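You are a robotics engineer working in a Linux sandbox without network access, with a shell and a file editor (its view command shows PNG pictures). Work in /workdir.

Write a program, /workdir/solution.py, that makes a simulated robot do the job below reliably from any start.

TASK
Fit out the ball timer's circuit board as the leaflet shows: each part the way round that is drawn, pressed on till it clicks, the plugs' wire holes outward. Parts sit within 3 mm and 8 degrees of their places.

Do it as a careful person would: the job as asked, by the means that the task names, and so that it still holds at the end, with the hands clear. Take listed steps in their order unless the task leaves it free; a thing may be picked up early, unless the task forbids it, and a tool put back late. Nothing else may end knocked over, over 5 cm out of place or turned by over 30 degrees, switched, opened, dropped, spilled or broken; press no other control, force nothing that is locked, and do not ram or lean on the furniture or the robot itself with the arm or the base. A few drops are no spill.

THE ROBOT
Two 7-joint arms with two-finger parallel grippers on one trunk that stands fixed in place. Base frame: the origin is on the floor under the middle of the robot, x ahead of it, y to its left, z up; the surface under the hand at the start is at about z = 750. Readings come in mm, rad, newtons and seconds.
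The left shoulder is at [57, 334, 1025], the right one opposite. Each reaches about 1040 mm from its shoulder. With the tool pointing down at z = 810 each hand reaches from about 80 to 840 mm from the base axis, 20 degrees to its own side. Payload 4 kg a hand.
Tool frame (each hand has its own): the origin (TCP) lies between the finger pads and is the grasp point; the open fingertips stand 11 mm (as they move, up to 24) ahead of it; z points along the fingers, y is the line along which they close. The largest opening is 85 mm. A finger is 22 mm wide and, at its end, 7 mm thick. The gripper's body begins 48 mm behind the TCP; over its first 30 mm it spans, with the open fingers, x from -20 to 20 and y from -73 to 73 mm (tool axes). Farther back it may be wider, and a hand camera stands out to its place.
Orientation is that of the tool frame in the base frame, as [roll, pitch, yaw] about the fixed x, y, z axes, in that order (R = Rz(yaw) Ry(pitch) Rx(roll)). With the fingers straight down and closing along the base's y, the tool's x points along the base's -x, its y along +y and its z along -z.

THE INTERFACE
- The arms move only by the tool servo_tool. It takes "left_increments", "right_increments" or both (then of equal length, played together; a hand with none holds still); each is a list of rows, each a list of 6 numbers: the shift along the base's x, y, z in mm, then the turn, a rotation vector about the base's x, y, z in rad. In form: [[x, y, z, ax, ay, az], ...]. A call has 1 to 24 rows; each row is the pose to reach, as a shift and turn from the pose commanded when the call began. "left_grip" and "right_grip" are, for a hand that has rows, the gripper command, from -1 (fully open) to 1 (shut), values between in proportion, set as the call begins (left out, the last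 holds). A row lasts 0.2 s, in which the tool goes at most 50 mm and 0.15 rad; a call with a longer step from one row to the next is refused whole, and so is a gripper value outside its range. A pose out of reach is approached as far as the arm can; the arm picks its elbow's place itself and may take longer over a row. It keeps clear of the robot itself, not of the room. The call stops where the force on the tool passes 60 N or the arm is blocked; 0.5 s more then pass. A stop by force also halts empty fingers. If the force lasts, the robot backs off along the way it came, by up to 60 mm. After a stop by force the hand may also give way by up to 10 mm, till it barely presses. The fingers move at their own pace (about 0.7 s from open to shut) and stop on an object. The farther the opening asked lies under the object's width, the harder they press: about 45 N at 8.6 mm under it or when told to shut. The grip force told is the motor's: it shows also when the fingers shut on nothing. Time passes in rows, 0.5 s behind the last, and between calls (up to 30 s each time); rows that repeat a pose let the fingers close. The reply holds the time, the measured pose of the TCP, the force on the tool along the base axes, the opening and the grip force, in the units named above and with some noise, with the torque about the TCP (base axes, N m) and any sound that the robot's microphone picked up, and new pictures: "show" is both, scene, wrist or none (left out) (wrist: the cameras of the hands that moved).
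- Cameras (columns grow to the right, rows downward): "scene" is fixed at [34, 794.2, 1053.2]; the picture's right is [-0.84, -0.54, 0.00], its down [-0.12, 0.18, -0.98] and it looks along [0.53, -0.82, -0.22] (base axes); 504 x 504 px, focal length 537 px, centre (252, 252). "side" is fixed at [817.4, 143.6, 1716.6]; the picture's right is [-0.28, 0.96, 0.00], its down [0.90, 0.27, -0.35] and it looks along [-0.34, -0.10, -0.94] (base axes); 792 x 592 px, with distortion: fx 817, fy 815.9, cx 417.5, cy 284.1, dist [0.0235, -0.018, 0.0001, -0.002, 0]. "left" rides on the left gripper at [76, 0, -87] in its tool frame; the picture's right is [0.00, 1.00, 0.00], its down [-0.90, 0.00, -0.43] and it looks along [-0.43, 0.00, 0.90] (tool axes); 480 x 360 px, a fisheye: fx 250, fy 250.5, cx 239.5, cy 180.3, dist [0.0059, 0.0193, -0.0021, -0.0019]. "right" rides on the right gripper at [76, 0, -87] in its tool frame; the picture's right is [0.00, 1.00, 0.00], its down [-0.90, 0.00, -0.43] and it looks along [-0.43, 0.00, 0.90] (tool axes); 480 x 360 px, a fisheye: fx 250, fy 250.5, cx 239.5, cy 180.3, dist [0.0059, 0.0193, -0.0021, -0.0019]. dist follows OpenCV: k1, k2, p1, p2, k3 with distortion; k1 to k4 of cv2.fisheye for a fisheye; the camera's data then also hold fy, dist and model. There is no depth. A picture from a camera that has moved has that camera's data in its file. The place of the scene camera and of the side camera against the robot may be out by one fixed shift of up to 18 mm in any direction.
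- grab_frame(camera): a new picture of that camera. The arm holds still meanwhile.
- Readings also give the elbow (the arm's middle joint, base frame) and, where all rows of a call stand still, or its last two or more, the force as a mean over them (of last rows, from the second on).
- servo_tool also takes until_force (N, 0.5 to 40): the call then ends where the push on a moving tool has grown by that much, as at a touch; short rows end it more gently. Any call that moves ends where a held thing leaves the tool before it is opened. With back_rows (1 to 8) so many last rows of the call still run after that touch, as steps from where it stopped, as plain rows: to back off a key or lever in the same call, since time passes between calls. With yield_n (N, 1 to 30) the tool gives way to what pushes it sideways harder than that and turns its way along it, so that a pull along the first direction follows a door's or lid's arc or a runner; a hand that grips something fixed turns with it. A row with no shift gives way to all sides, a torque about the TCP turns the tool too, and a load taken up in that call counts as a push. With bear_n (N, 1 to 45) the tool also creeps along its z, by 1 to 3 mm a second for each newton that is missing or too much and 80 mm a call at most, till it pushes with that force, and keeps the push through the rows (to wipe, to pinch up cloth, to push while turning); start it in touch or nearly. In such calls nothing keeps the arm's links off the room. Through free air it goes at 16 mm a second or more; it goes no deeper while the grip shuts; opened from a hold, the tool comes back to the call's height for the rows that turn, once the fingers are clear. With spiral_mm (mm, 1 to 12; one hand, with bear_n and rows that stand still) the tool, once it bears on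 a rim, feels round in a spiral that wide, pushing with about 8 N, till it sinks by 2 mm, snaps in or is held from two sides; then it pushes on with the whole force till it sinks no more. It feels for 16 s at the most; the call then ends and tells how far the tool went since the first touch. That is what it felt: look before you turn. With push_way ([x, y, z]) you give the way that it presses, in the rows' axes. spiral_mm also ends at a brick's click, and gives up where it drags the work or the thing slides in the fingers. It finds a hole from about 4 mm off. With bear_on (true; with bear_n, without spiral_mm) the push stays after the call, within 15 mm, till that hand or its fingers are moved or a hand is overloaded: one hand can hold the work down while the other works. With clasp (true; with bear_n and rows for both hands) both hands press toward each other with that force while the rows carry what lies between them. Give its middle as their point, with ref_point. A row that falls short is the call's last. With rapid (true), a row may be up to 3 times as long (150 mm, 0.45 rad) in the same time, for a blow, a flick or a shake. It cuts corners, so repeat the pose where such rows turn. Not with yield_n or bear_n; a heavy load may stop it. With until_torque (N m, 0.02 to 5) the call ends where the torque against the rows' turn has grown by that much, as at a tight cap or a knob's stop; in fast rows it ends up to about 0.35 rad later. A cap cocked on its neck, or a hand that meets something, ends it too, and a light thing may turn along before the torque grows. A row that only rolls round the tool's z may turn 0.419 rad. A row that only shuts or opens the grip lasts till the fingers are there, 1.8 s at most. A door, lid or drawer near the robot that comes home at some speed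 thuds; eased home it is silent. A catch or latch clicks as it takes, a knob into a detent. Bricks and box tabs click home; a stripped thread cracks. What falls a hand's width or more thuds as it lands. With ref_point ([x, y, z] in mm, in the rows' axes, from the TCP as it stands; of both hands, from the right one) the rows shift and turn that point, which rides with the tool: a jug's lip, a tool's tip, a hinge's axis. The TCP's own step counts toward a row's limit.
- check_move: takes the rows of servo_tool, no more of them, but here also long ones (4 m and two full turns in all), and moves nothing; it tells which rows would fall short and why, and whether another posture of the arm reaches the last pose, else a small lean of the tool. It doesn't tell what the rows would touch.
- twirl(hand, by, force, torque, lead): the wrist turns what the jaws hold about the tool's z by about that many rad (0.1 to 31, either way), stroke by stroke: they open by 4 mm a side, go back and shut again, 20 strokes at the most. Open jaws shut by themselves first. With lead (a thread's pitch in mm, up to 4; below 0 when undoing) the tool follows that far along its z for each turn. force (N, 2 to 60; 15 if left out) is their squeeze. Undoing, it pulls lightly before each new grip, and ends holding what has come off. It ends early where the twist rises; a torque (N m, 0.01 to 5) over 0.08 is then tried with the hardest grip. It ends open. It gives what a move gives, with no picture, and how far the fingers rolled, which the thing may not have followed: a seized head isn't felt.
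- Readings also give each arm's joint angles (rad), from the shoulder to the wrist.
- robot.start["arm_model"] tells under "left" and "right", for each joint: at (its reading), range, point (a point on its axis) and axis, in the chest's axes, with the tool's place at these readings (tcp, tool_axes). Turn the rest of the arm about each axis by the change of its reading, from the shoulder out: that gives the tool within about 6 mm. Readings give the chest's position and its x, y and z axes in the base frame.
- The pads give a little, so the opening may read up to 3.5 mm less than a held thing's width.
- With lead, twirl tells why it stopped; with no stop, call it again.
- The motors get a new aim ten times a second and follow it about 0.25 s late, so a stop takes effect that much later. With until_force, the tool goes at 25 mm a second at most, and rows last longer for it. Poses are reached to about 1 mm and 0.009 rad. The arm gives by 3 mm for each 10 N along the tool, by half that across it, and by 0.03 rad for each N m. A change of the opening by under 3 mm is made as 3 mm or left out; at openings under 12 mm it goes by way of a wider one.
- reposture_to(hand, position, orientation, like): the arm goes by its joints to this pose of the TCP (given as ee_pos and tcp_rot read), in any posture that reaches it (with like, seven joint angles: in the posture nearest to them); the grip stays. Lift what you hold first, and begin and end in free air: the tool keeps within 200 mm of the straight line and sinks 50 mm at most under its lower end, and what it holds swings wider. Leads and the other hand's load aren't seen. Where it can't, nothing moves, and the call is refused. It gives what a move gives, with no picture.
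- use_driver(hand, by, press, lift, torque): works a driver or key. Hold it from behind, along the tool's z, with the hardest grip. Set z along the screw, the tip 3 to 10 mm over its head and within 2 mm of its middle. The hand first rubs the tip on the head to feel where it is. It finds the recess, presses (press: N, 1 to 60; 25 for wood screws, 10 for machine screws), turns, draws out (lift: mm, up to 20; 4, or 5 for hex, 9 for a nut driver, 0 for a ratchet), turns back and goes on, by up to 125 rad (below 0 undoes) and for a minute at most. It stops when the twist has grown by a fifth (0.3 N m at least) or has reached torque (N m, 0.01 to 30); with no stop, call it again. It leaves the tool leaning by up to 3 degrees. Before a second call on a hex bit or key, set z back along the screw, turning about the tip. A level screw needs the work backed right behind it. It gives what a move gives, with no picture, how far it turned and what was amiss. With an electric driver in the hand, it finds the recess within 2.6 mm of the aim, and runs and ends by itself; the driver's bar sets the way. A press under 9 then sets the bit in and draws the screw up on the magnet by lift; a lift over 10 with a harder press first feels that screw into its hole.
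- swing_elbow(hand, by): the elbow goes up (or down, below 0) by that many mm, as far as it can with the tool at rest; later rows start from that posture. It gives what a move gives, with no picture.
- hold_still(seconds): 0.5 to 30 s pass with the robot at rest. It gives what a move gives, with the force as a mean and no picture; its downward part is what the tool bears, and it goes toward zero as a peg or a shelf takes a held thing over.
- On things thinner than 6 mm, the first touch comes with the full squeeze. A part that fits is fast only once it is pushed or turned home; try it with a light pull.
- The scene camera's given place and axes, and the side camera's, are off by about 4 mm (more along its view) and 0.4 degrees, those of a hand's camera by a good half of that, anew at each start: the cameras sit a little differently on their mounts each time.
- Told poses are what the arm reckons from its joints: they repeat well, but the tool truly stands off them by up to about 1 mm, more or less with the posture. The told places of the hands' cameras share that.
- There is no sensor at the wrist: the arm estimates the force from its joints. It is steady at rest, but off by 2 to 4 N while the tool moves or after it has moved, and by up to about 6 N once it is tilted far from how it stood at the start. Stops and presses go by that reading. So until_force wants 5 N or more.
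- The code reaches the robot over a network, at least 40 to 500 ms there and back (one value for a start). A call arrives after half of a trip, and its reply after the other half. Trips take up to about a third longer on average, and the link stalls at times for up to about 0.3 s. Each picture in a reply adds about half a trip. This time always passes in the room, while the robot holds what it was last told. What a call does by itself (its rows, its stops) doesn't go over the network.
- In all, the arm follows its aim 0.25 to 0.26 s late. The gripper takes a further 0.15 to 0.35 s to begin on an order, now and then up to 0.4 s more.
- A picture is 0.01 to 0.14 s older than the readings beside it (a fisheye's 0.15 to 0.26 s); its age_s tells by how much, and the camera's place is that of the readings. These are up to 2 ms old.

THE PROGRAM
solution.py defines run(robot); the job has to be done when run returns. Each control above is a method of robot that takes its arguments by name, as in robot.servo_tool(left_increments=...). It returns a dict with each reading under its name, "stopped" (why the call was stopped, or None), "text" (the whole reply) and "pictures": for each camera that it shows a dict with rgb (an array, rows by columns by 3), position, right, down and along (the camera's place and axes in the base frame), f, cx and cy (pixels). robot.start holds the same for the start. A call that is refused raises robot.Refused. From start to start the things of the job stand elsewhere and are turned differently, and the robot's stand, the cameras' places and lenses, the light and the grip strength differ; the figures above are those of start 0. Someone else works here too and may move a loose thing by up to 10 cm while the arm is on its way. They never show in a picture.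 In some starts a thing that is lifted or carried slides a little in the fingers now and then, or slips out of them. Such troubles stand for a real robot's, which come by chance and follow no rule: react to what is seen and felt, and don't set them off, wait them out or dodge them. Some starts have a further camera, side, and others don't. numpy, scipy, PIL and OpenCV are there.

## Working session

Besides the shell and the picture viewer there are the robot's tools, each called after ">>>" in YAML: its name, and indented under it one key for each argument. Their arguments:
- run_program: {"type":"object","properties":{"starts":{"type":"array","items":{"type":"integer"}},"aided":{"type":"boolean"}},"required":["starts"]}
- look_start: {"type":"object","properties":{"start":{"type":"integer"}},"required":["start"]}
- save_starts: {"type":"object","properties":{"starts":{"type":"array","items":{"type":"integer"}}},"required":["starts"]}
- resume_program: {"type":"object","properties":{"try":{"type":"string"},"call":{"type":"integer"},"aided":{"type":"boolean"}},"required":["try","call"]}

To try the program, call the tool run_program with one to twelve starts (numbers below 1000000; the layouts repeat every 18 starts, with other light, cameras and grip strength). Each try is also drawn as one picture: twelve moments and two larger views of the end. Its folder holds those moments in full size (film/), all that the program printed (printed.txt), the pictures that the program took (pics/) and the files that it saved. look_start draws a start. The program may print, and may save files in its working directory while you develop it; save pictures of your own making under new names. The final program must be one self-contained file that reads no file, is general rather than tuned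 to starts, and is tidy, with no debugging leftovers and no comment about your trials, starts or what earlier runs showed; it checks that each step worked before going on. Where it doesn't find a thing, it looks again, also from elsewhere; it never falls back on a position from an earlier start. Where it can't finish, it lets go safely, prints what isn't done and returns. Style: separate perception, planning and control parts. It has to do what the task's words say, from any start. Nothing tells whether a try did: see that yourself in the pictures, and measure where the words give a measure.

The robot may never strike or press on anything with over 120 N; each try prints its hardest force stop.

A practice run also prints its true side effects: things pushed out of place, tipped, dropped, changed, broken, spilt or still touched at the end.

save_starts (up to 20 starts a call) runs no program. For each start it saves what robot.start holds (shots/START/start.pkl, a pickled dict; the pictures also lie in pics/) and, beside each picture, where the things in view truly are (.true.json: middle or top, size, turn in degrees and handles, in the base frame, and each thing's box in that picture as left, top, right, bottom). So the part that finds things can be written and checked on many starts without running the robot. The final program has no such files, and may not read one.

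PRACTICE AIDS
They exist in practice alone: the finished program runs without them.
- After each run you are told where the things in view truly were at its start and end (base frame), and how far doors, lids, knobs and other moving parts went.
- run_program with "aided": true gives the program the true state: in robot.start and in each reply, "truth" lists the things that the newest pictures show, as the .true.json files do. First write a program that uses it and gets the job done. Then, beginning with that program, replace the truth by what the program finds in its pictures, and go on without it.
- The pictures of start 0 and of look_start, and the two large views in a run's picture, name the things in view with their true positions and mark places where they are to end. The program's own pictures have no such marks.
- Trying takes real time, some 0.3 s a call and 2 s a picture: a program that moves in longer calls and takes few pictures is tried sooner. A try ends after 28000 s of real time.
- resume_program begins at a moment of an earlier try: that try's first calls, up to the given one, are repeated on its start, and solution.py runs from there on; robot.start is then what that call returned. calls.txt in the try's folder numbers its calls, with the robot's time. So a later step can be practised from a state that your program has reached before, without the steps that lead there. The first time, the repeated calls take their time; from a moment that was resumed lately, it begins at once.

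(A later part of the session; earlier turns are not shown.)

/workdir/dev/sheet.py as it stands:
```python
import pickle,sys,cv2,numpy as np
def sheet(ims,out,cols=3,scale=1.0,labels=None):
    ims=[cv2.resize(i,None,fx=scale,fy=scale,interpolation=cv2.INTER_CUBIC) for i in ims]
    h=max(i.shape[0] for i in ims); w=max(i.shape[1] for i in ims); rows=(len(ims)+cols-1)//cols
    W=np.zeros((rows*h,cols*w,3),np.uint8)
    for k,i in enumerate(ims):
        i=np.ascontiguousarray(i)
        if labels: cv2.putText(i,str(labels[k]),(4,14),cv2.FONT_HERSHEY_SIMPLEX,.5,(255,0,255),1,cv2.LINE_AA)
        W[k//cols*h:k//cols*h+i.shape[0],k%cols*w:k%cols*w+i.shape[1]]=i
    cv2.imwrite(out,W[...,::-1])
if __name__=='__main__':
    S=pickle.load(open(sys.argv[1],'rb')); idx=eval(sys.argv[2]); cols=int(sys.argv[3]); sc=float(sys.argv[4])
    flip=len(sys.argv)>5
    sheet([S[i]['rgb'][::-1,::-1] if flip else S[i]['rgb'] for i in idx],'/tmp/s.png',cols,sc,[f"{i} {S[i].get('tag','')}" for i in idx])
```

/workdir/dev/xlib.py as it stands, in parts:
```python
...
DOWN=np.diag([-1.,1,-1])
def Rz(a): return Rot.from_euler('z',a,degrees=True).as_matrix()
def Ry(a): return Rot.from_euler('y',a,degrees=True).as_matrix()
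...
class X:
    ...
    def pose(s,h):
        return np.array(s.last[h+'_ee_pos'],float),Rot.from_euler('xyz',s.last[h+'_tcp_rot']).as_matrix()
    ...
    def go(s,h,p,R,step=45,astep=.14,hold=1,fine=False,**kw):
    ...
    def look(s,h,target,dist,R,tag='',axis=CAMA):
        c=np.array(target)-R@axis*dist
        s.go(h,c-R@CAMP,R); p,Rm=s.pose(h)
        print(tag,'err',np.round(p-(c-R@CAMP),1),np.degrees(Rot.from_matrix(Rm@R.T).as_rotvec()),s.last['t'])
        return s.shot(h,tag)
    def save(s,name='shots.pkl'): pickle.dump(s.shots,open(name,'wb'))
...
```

View /tmp/s1.png

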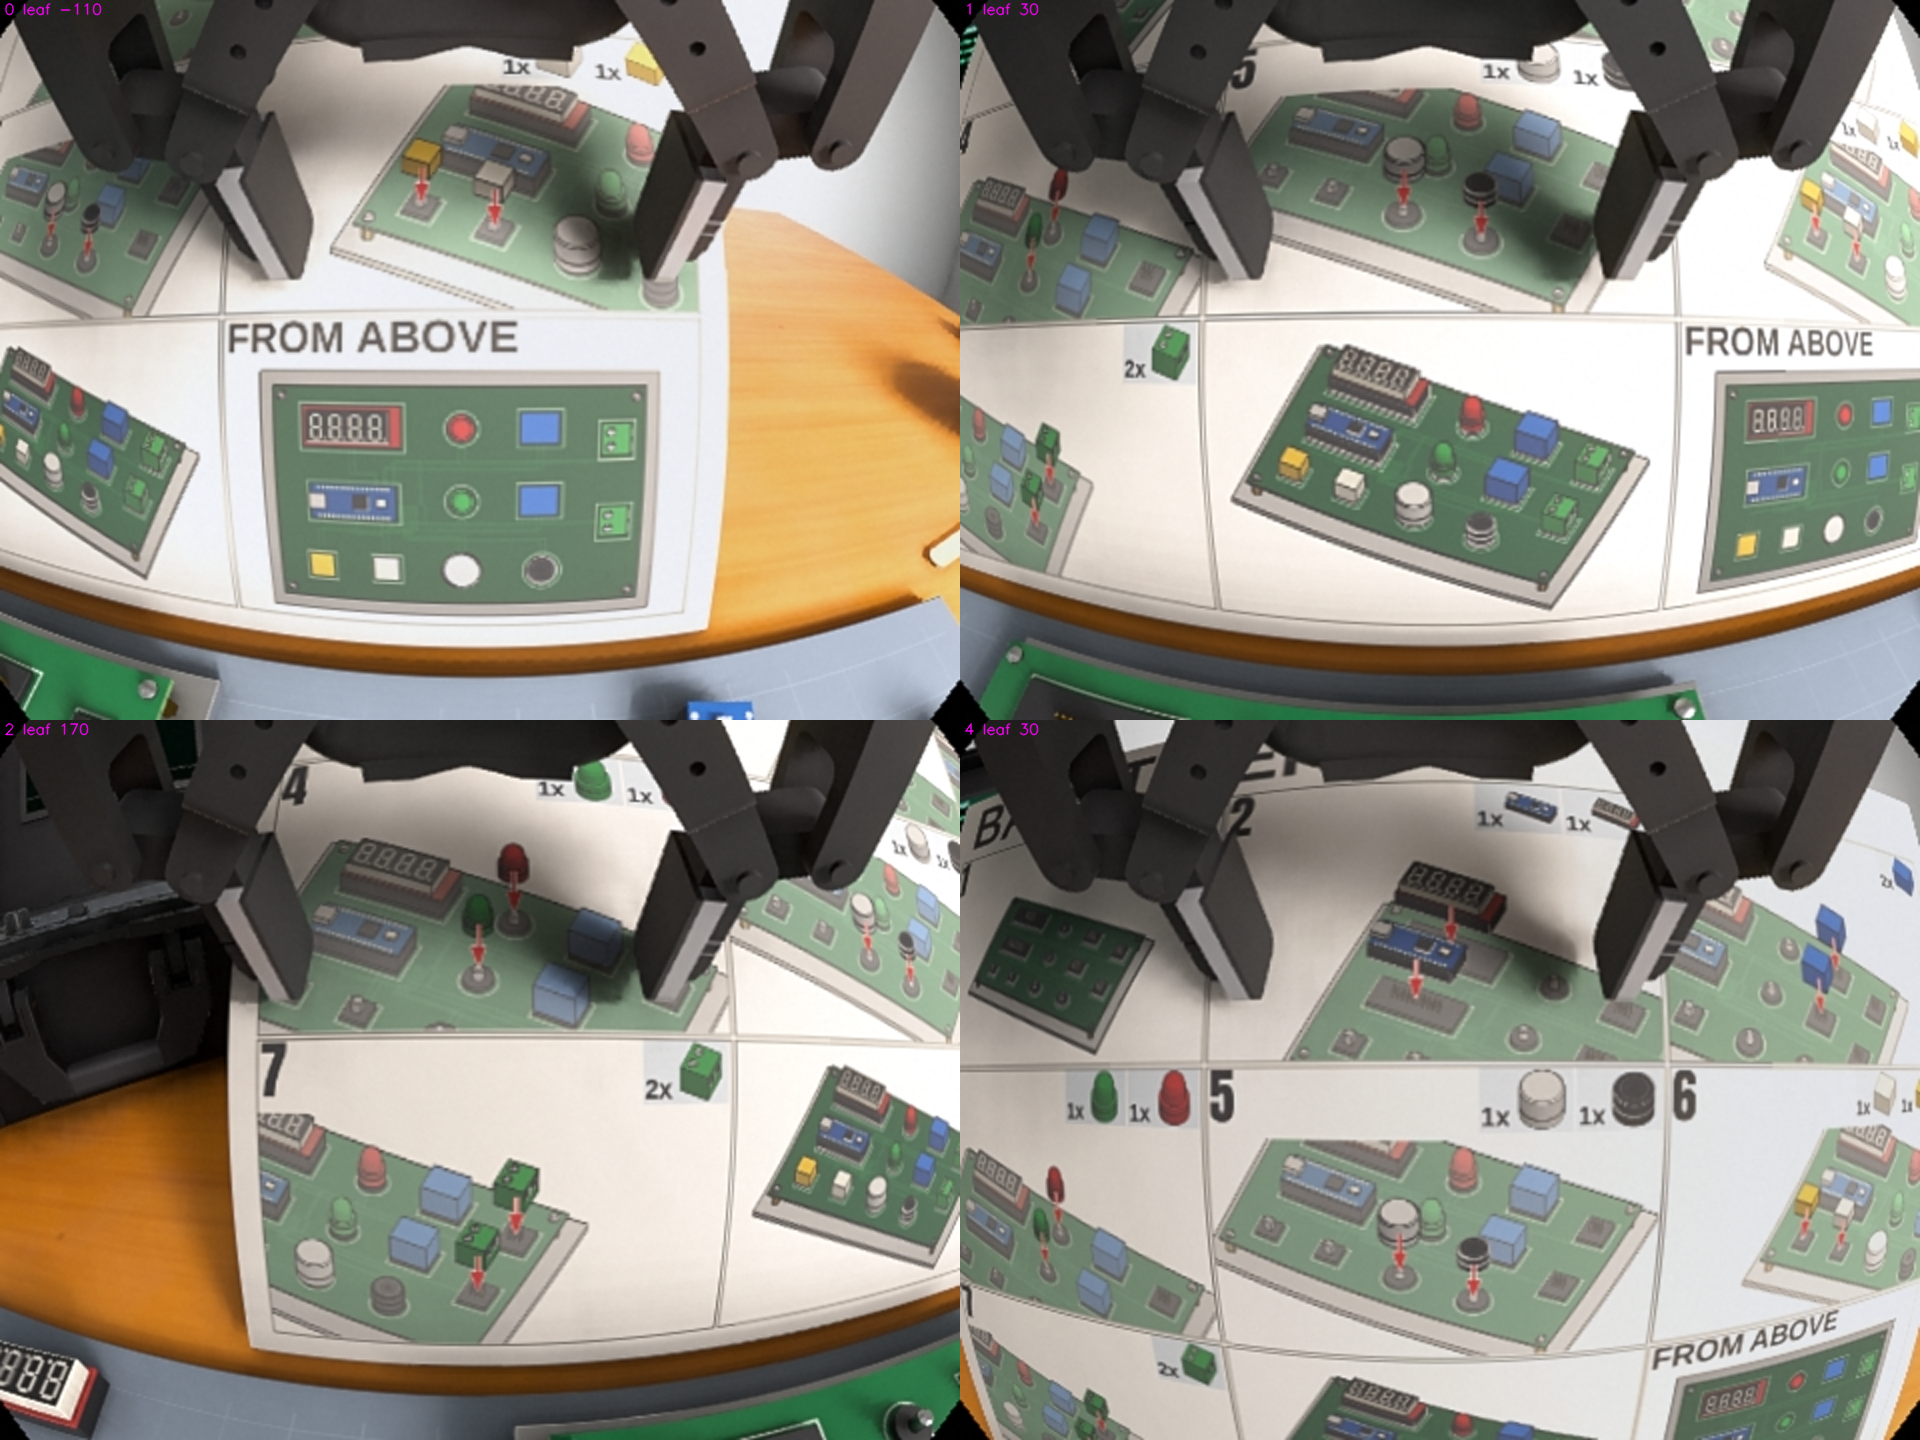

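View /tmp/s.png

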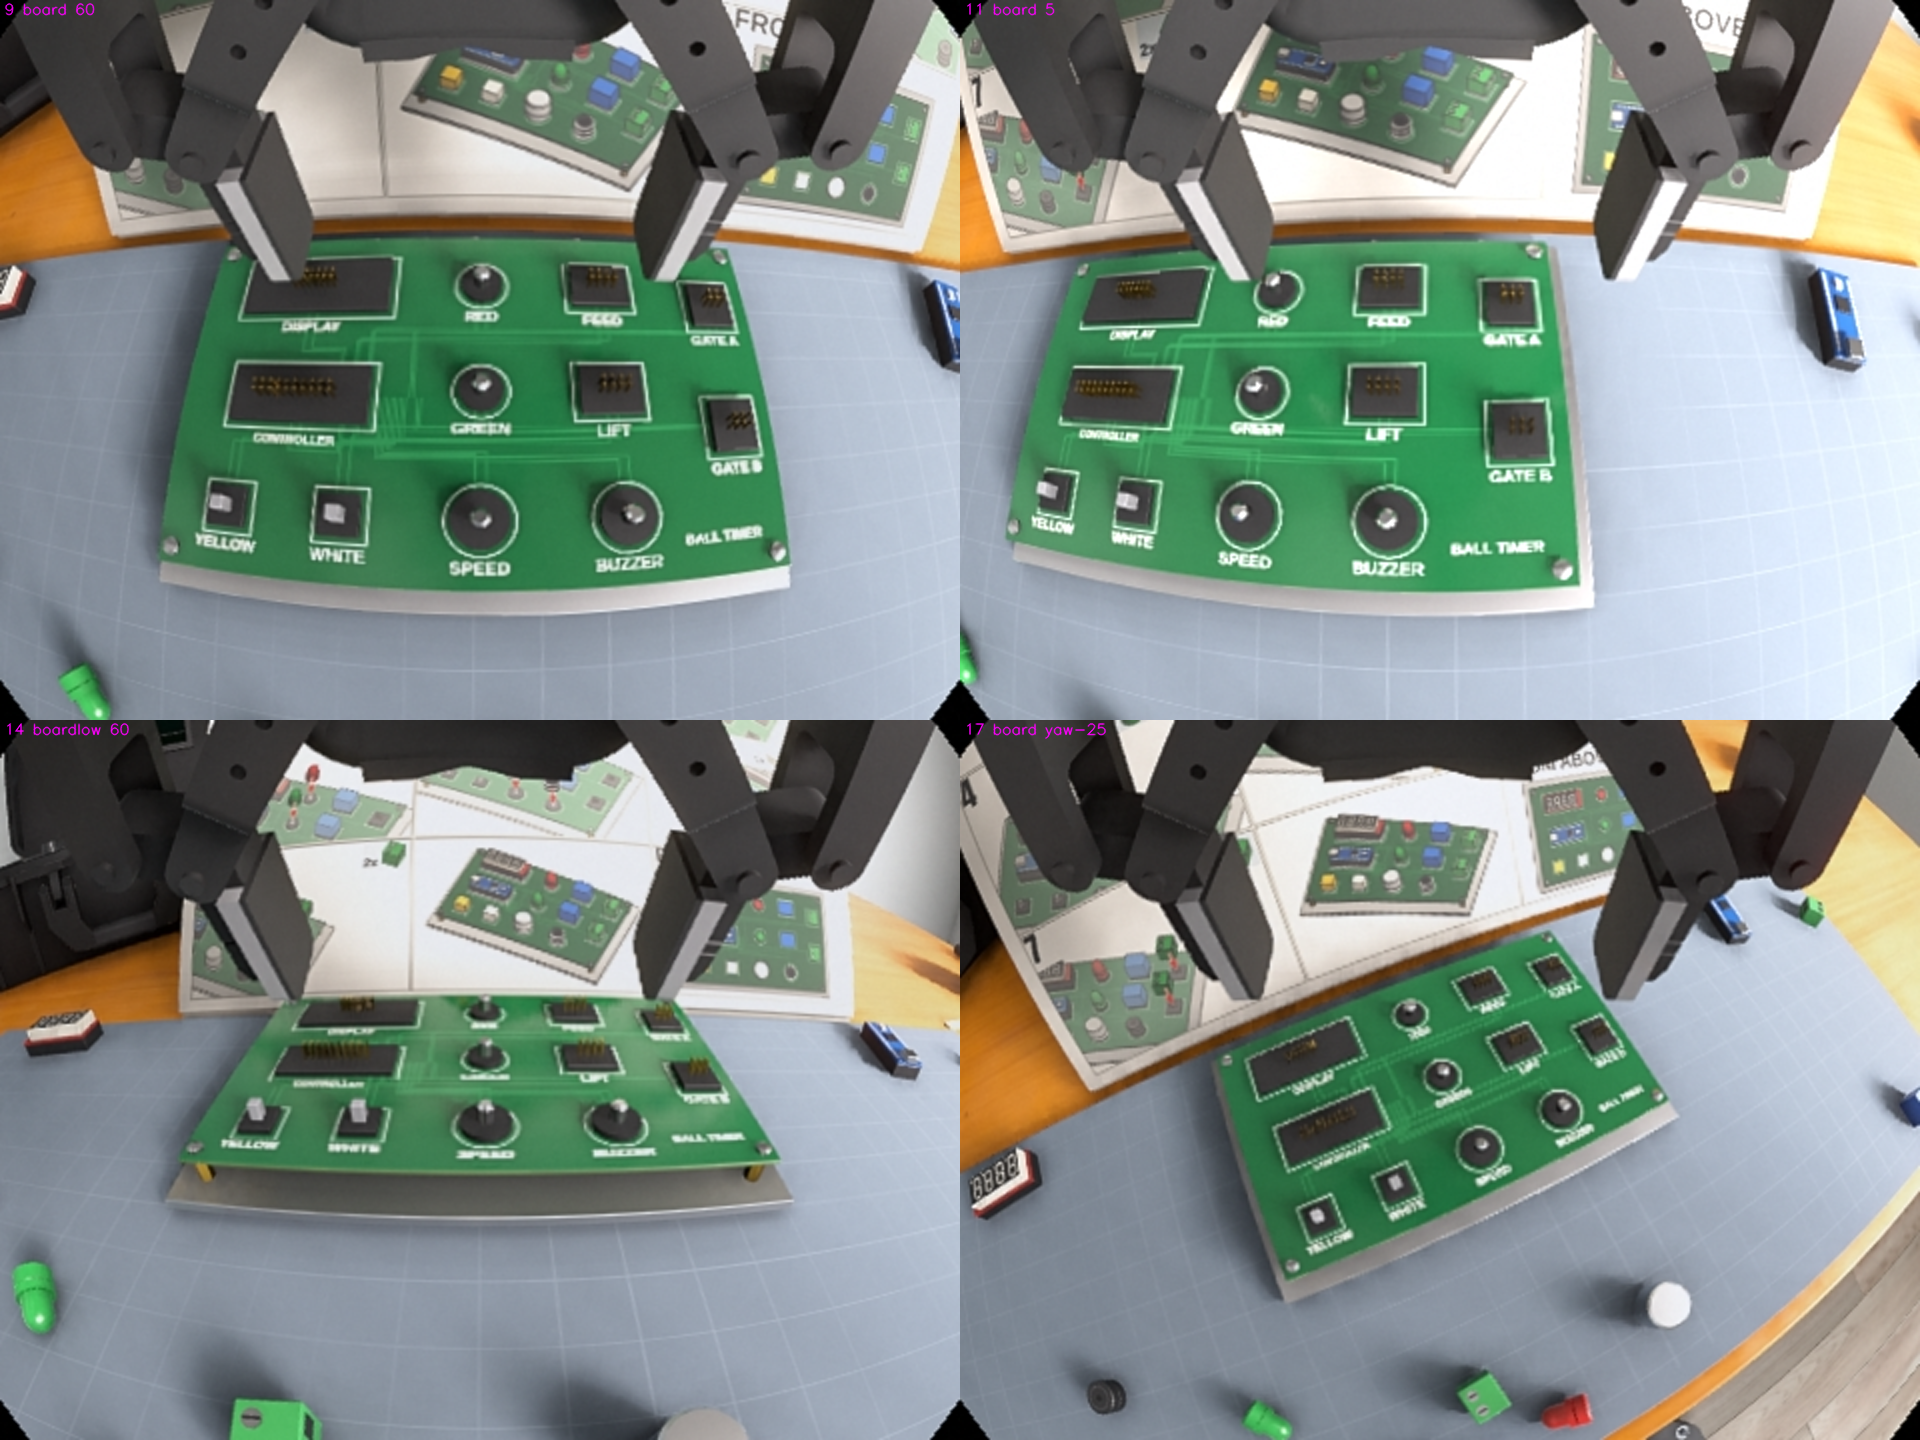

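```bash
cd /workdir && cat > dev/e3.py <<'EOF'
def run(robot):
    t0=time.time()
    x=X(robot)
    print(type(robot.start['truth']))
    x.go('left',[350,560,1050],DOWN)
    def tour(h,items):
        flip=False
        for name,c in items:
            c=np.array(c,float)
            yaws=[0,-80,-170,-260]
            if flip: yaws=yaws[::-1]
            flip=not flip
            for yw in yaws:
                p,R=x.pose(h)
                tilt=-15 if yw in(0,-80,-260) else 0
                Rn=Rz(yw)@Ry(tilt)@DOWN
                x.look(h,c,150,Rn,f'{name} {yw}',np.array([-0.3,0,0.954]))
            p,R=x.pose(h); x.go(h,p+[0,0,30],R)
    tour('right',[('ctrl',[674,-167,764]),('plug',[652,-254,764]),('relay',[496,-212,765]),('redlamp',[486,75,763])])
    x.go('right',[350,-560,1050],DOWN)
    tour('left',[('disp',[688,306,765]),('buzz',[563,263,763]),('cap',[492,219,762]),('knob',[506,17,765])])
    x.save(); print(time.time()-t0)
EOF
cat dev/xlib.py dev/e3.py > solution.py
```

```text
(no output)
```

>>> run_program:
  starts: [0]
  aided: true

```text
start 0: the program ran to its end; ended at 110 s after 74 calls; force stops 0; side effects: none; picture: runs/004_start0/film.png
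truly, at the start (base frame, mm): display module middle [688.0, 306.0, 765.0], turned 96.0 degrees; controller module middle [674.0, -167.0, 764.0], turned -12.0 degrees; relay middle [475.0, 122.0, 765.0], turned 175.0 degrees; relay middle [496.0, -212.0, 765.0], turned 3.0 degrees; red lamp middle [486.0, 75.0, 763.0], turned 31.0 degrees; green lamp middle [532.0, 187.0, 763.0], turned -94.0 degrees; buzzer middle [563.0, 263.0, 763.0], turned 162.0 degrees; speed knob middle [506.0, 17.0, 765.0], turned -92.0 degrees; yellow button cap middle [579.0, 413.0, 755.0], turned 38.0 degrees; white button cap middle [492.0, 219.0, 762.0], turned -159.0 degrees; terminal plug middle [510.0, 101.0, 764.0], turned -83.0 degrees; terminal plug middle [652.0, -254.0, 764.0], turned 42.0 degrees; grey work board middle [590.0, 60.0, 753.0], turned -90.0 degrees; timer circuit board middle [640.0, 60.0, 770.0], turned -90.0 degrees; ball timer leaflet middle [822.0, 30.0, 883.0], turned -90.0 degrees; craft stick middle [745.0, -350.0, 751.0], turned -78.0 degrees
truly, at the end (base frame, mm): display module middle [688.0, 306.0, 765.0], turned 96.0 degrees; controller module middle [674.0, -167.0, 764.0], turned -12.0 degrees; relay middle [475.0, 122.0, 765.0], turned 175.0 degrees; relay middle [496.0, -212.0, 765.0], turned 3.0 degrees; red lamp middle [486.0, 75.0, 763.0], turned 31.0 degrees; green lamp middle [532.0, 187.0, 763.0], turned -94.0 degrees; buzzer middle [563.0, 263.0, 763.0], turned 162.0 degrees; speed knob middle [506.0, 17.0, 765.0], turned -92.0 degrees; yellow button cap middle [579.0, 413.0, 755.0], turned 38.0 degrees; white button cap middle [492.0, 219.0, 762.0], turned -159.0 degrees; terminal plug middle [510.0, 101.0, 764.0], turned -83.0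 degrees; terminal plug middle [652.0, -254.0, 764.0], turned 42.0 degrees; grey work board middle [590.0, 60.0, 753.0], turned -90.0 degrees; timer circuit board middle [640.0, 60.0, 770.0], turned -90.0 degrees; ball timer leaflet middle [822.0, 30.0, 883.0], turned -90.0 degrees; craft stick middle [745.0, -350.0, 751.0], turned -78.0 degrees
truly, parts that move: carrying handle turns from 0 (shut) to 90 (open) degrees: 0 at the start, 0 to 0 on the way, 0 at the end; space key slides from 0 (shut) to 2 (open) mm: -0 at the start, -0 to -0 on the way, -0 at the end; U key slides from 0 (shut) to 2 (open) mm: -0 at the start, -0 to -0 on the way, -0 at the end; J key slides from 0 (shut) to 2 (open) mm: -0 at the start, -0 to -0 on the way, -0 at the end; H key slides from 0 (shut) to 2 (open) mm: -0 at the start, -0 to -0 on the way, -0 at the end; G key slides from 0 (shut) to 2 (open) mm: -0 at the start, -0 to -0 on the way, -0 at the end
<class 'list'>
ctrl 0 err [-0.5 -0.3  1.2] [ 0.2  -0.07  0.09] 5.1
ctrl -80 err [ 0.2  0.7 -0.4] [0.04 0.38 0.23] 8.0
ctrl -170 err [-0.6 -0.6 -1.8] [-0.05  0.4  -0.37] 12.1
ctrl -260 err [ 0.7 -0.1  1.3] [-0.59  0.1   0.18] 15.5
plug -260 err [-0.6  0.3 -1.2] [-0.11  0.01  0.14] 18.0
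plug -170 err [0.4 0.3 0.3] [-0.06 -0.19 -0.09] 21.3
plug -80 err [-0.7 -0.  -0.3] [-0.09 -0.22 -0.14] 24.7
plug 0 err [ 0.7 -0.4  1. ] [-0.09  0.22  0.07] 27.6
relay 0 err [-0.3 -1.1  0.2] [-0.09 -0.13  0.07] 30.5
relay -80 err [ 0.4  0.8 -0.5] [-0.01 -0.03 -0.3 ] 33.5
relay -170 err [ 0.9 -0.4  0.2] [-0.05 -0.24  0.2 ] 36.8
relay -260 err [-0.5  0.2 -0.7] [0.12 0.04 0.02] 40.2
redlamp -260 err [-0.2 -0.1 -0.3] [0.12 0.04 0.08] 43.6
redlamp -170 err [0.5 0.5 0.4] [-0.02 -0.41 -0.09] 47.0
redlamp -80 err [-0.7  0.2 -0. ] [-0.19  0.   -0.03] 50.3
redlamp 0 err [ 0.4 -0.1  0.6] [-0.09 -0.13 -0.  ] 53.3
disp 0 err [-0.4  1.   0.7] [ 0.2   0.1  -0.15] 63.0
disp -80 err [ 7.   7.9 -0.9] [-0.12 -0.05 41.8 ] 65.9
disp -170 err [40.2 -1.9  5.2] [-18.45   4.66 130.87] 66.8
disp -260 err [-0.4 -0.1  0.8] [ 0.03 -0.08 -0.35] 71.4
buzz -260 err [-0.3  0.7  0.1] [-0.06  0.08  0.1 ] 74.3
buzz -170 err [ 0.1 -0.   0.1] [ 0.1  -0.04  0.2 ] 77.7
buzz -80 err [ 0.4  0.1 -0.5] [ 0.16 -0.34 -0.09] 81.0
buzz 0 err [-0.5  0.3  0.4] [-0.42 -0.3   0.21] 84.0
cap 0 err [-0.4  0.6  0.1] [ 0.09 -0.01  0.11] 86.4
cap -80 err [ 0.4 -0.6 -0. ] [ 0.42 -0.13 -0.02] 89.4
cap -170 err [-0.1  0.4  0.1] [-0.14  0.27 -0.32] 92.8
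cap -260 err [-0.5 -0.1 -0.4] [ 0.16 -0.17  0.13] 96.1
knob -260 err [-0.1 -0.1 -0.8] [ 0.03 -0.08 -0.3 ] 99.2
knob -170 err [0.5 0.4 0.7] [-0.07 -0.13  0.31] 102.5
knob -80 err [-0.6 -0.1  0.5] [ 0.   -0.09 -0.11] 105.9
knob 0 err [ 0.2 -0.1 -0.5] [-0.03 -0.18  0.03] 108.9
102.99835753440857
```

```bash
cd /workdir && cat > dev/cam.py <<'EOF'
import numpy as np, cv2, pickle, sys
sys.path.insert(0,'/workdir/dev')
from sheet import sheet
np.set_printoptions(suppress=True,precision=2,linewidth=160)
def proj(pic,P):
    R=np.array([pic['right'],pic['down'],pic['along']]); q=(np.atleast_2d(P)-pic['position'])@R.T
    r=np.hypot(q[:,0],q[:,1]); th=np.arctan2(r,q[:,2]); k=pic['dist']; t2=th*th
    d=th*(1+t2*(k[0]+t2*(k[1]+t2*(k[2]+t2*k[3]))))/np.maximum(r,1e-9)
    return np.c_[pic['cx']+pic['f']*d*q[:,0],pic['cy']+pic['fy']*d*q[:,1]]
def patch(pic,c,half=18,n=300,interp=cv2.INTER_CUBIC):
    c=np.array(c,float); v=c-pic['position']; v/=np.linalg.norm(v)
    r=-np.array(pic['right']); r=r-v*(r@v); r/=np.linalg.norm(r); d=np.cross(v,r)
    g=np.linspace(-half,half,n); P=c+g[None,:,None]*r+g[:,None,None]*d
    uv=proj(pic,P.reshape(-1,3)).reshape(n,n,2).astype(np.float32)
    return cv2.remap(pic['rgb'],uv[...,0],uv[...,1],interp)
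def ortho(pic,x0,x1,y0,y1,z,res=0.25):
    xs=np.arange(x1,x0,-res); ys=np.arange(y1,y0,-res)
    P=np.stack(np.broadcast_arrays(xs[:,None],ys[None,:],z),-1)
    uv=proj(pic,P.reshape(-1,3)).reshape(len(xs),len(ys),2).astype(np.float32)
    return cv2.remap(pic['rgb'],uv[...,0],uv[...,1],cv2.INTER_CUBIC)
EOF
python3 -c "
from dev.cam import *
S=pickle.load(open('runs/004_start0/shots.pkl','rb'))
C=dict([('ctrl',[674,-167,764]),('plug',[652,-254,764]),('relay',[496,-212,765]),('redlamp',[486,75,763]),('disp',[688,306,765]),('buzz',[563,263,763]),('cap',[492,219,762]),('knob',[506,17,765])])
ims=[patch(p,C[p['tag'].split()[0]],32 if p['tag'][:4] in('ctrl','disp') else 18,400) for p in S]
sheet(ims[:16],'/tmp/s.png',4,1,[p['tag'] for p in S[:16]])
sheet(ims[16:],'/tmp/s1.png',4,1,[p['tag'] for p in S[16:]])
"
```

```text
(no output)
```

View /tmp/s.png

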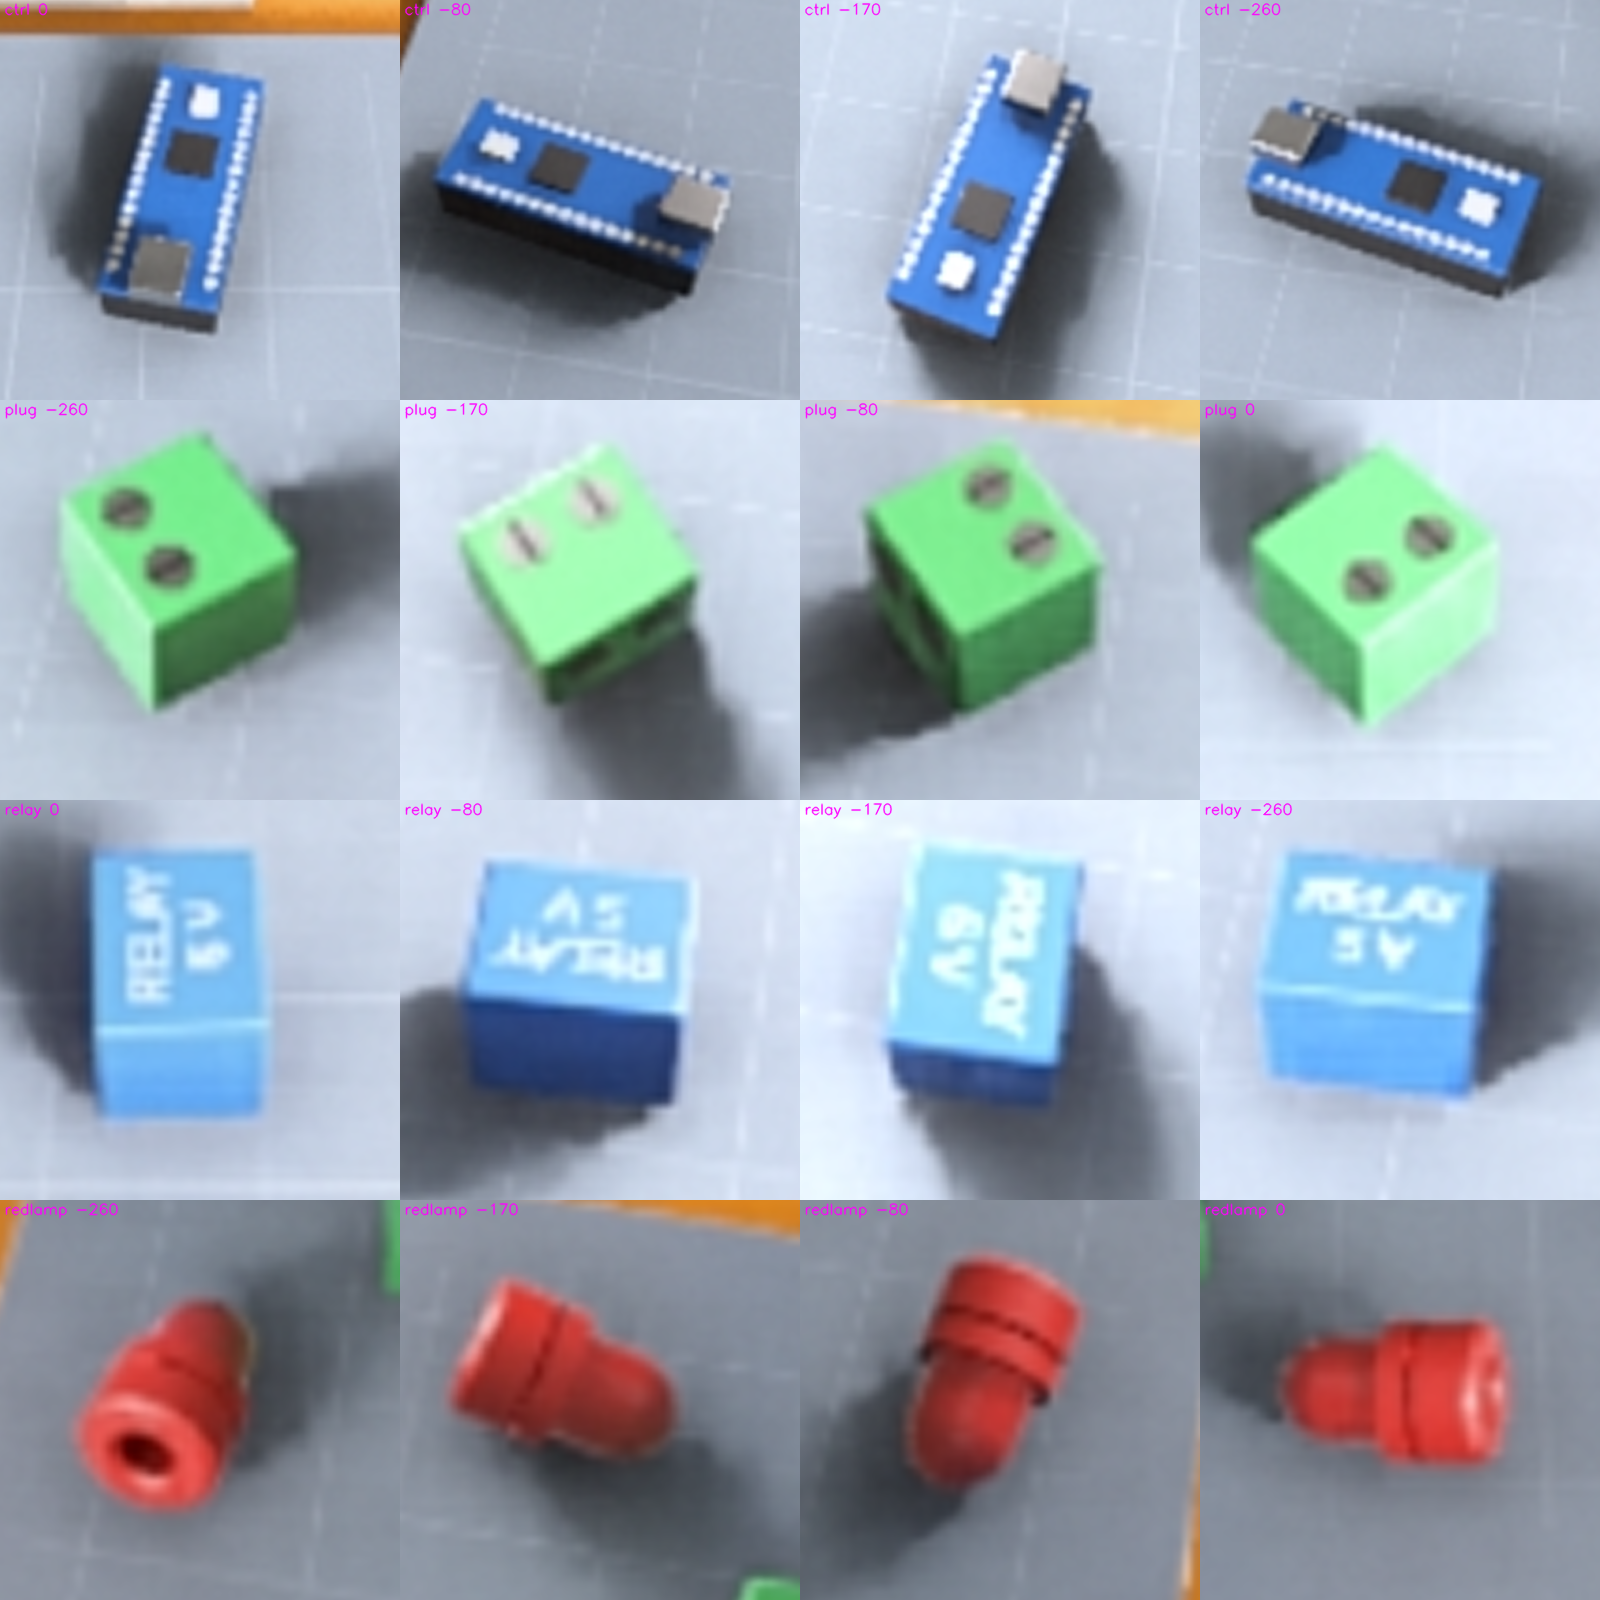

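View /tmp/s1.png

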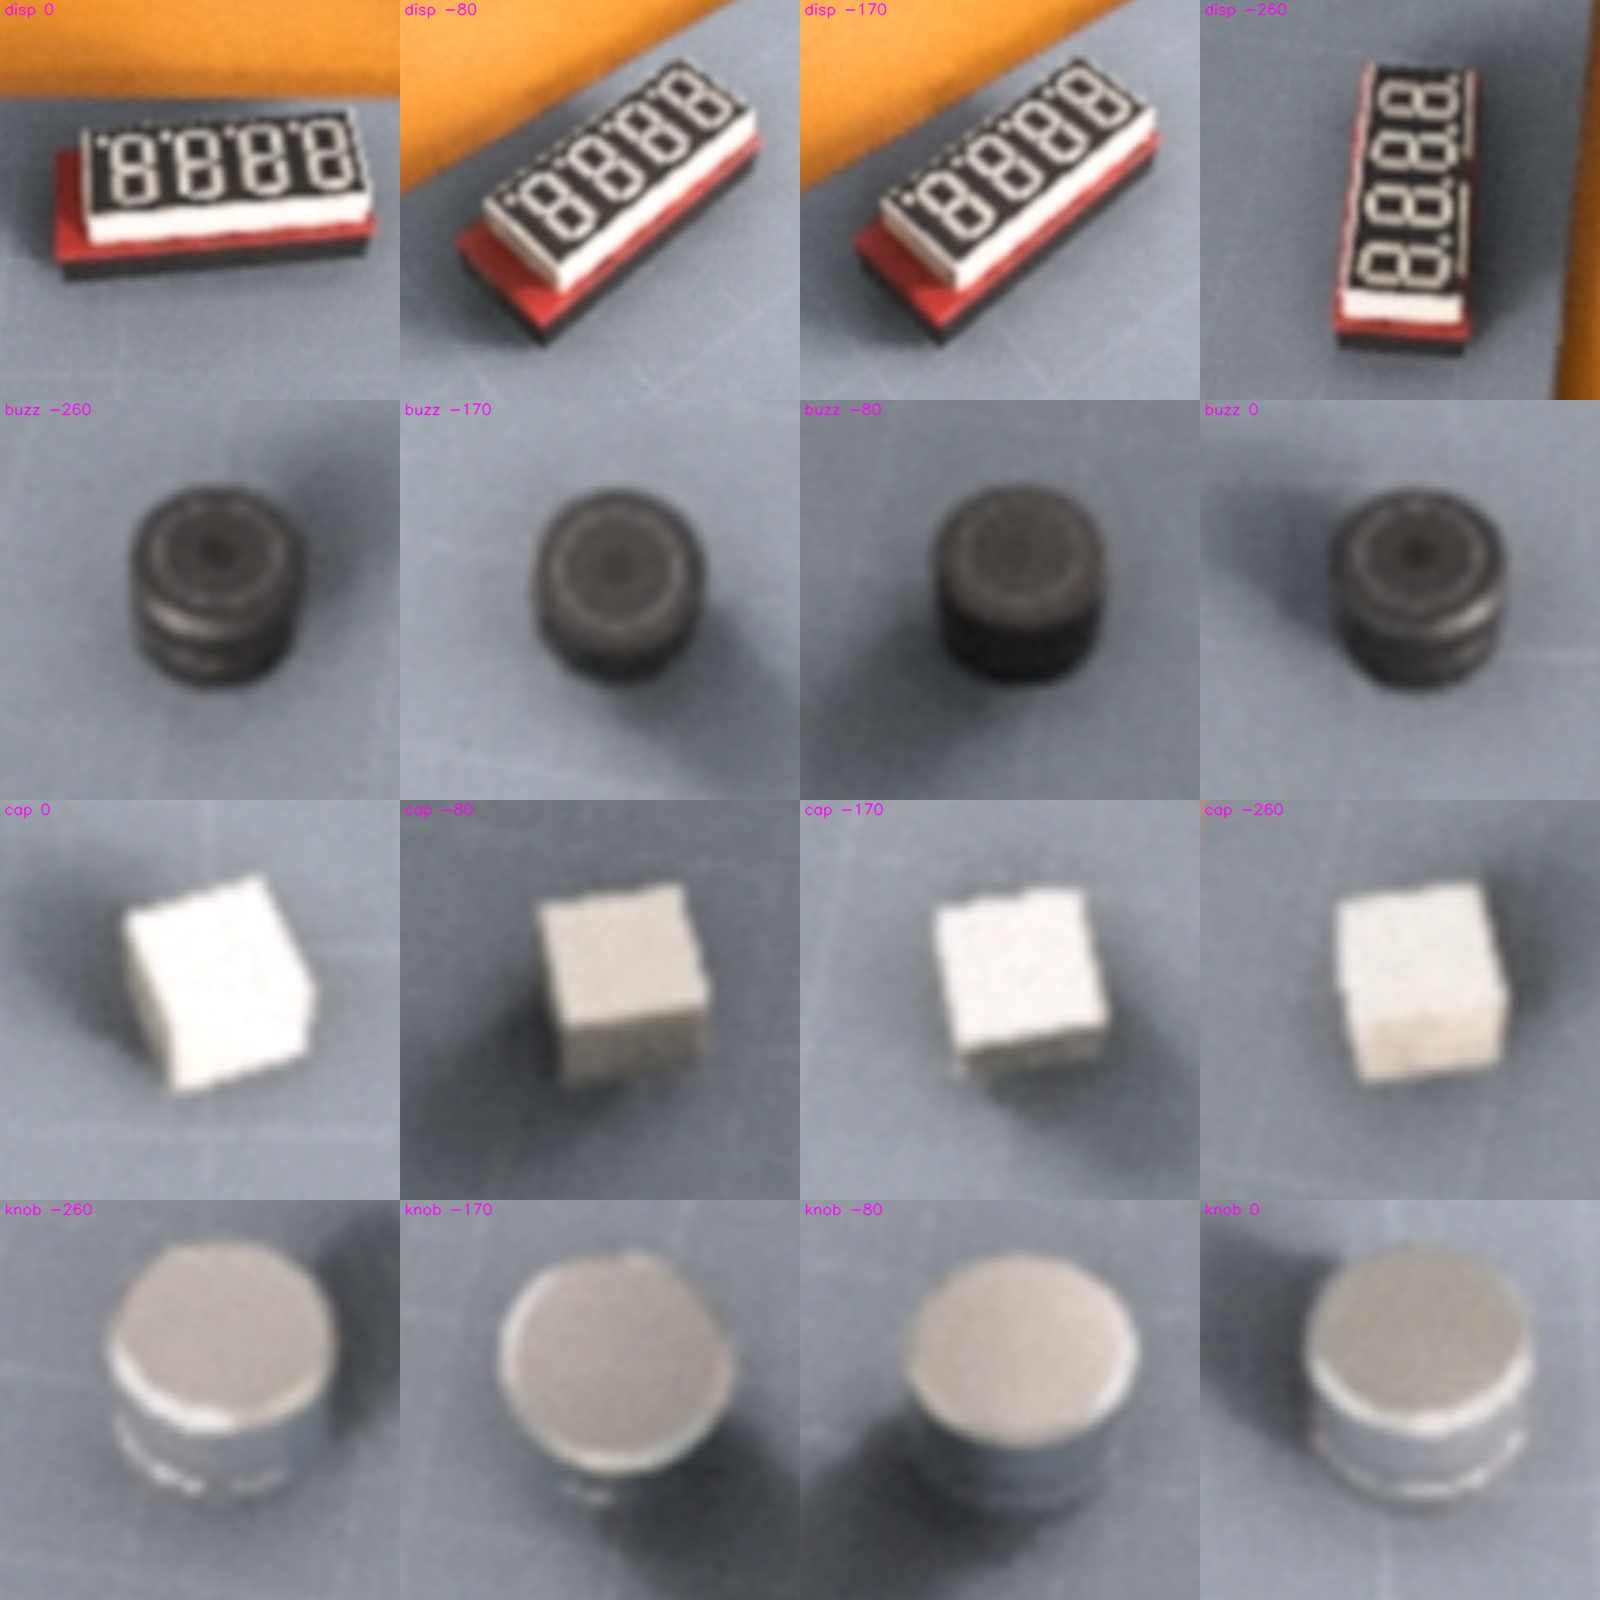

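```bash
cd /workdir && python3 -c "
from dev.cam import *
S=pickle.load(open('runs/003_start0/shots.pkl','rb'))
def g(p):
    im=ortho(p,640-70,640+70,60-108,60+108,772,0.2); return cv2.cvtColor(im,cv2.COLOR_RGB2GRAY).astype(np.float32)
for z in np.arange(768,778,1.):
    a=[cv2.cvtColor(ortho(S[i],640-55,640+55,60-90,60+90,z,0.25),cv2.COLOR_RGB2GRAY).astype(np.float32) for i in (9,11,14,17,16)]
    print(z,[np.round(cv2.phaseCorrelate(a[0],b)[0],1)*.25 for b in a[1:]])
im=ortho(S[11],640-70,640+70,60-108,60+108,772,0.125)
for k in range(-100,101,10):
    u=int((108-k)/.125); cv2.line(im,(u,0),(u,12),(255,0,0),1); cv2.putText(im,str(k),(u-10,28),0,.45,(255,0,0),1)
for k in range(-60,61,10):
    v=int((70-k)/.125); cv2.line(im,(0,v),(12,v),(255,0,0),1); cv2.putText(im,str(k),(14,v+5),0,.45,(255,0,0),1)
cv2.imwrite('/tmp/s.png',im[...,::-1])
"
```

```text
768.0 [array([-0.33,  0.23]), array([  1.02, -34.5 ]), array([-0.15,  0.65]), array([-3.02,  2.3 ])]
769.0 [array([0.15, 0.05]), array([ 0.25, -5.88]), array([-0.1,  0.7]), array([-2.7 ,  2.27])]
770.0 [array([-0.82,  0.47]), array([ 0.15, -2.4 ]), array([-0.62,  2.12]), array([-2.23,  2.27])]
771.0 [array([-0.45,  0.38]), array([ 6.4, -0.2]), array([ 0.07, -0.6 ]), array([-1.73,  2.27])]
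772.0 [array([-0.03,  0.35]), array([ 0.3, -1.1]), array([ 0.05, -0.47]), array([-1.27,  2.25])]
773.0 [array([0.25, 0.3 ]), array([-0.35,  1.23]), array([ 1.05, -0.2 ]), array([-0.97,  2.27])]
774.0 [array([0.8 , 0.35]), array([ 0.6 , -0.55]), array([ 0.97, -0.12]), array([-0.17,  2.25])]
775.0 [array([1.2 , 0.35]), array([0.72, 0.05]), array([ 0.33, -0.1 ]), array([-0.  ,  2.25])]
776.0 [array([1.55, 0.33]), array([0.23, 0.15]), array([ 0.2 , -0.05]), array([0.15, 2.23])]
777.0 [array([1.98, 0.33]), array([0.17, 0.2 ]), array([0.1, 0. ]), array([0.12, 0.42])]
```

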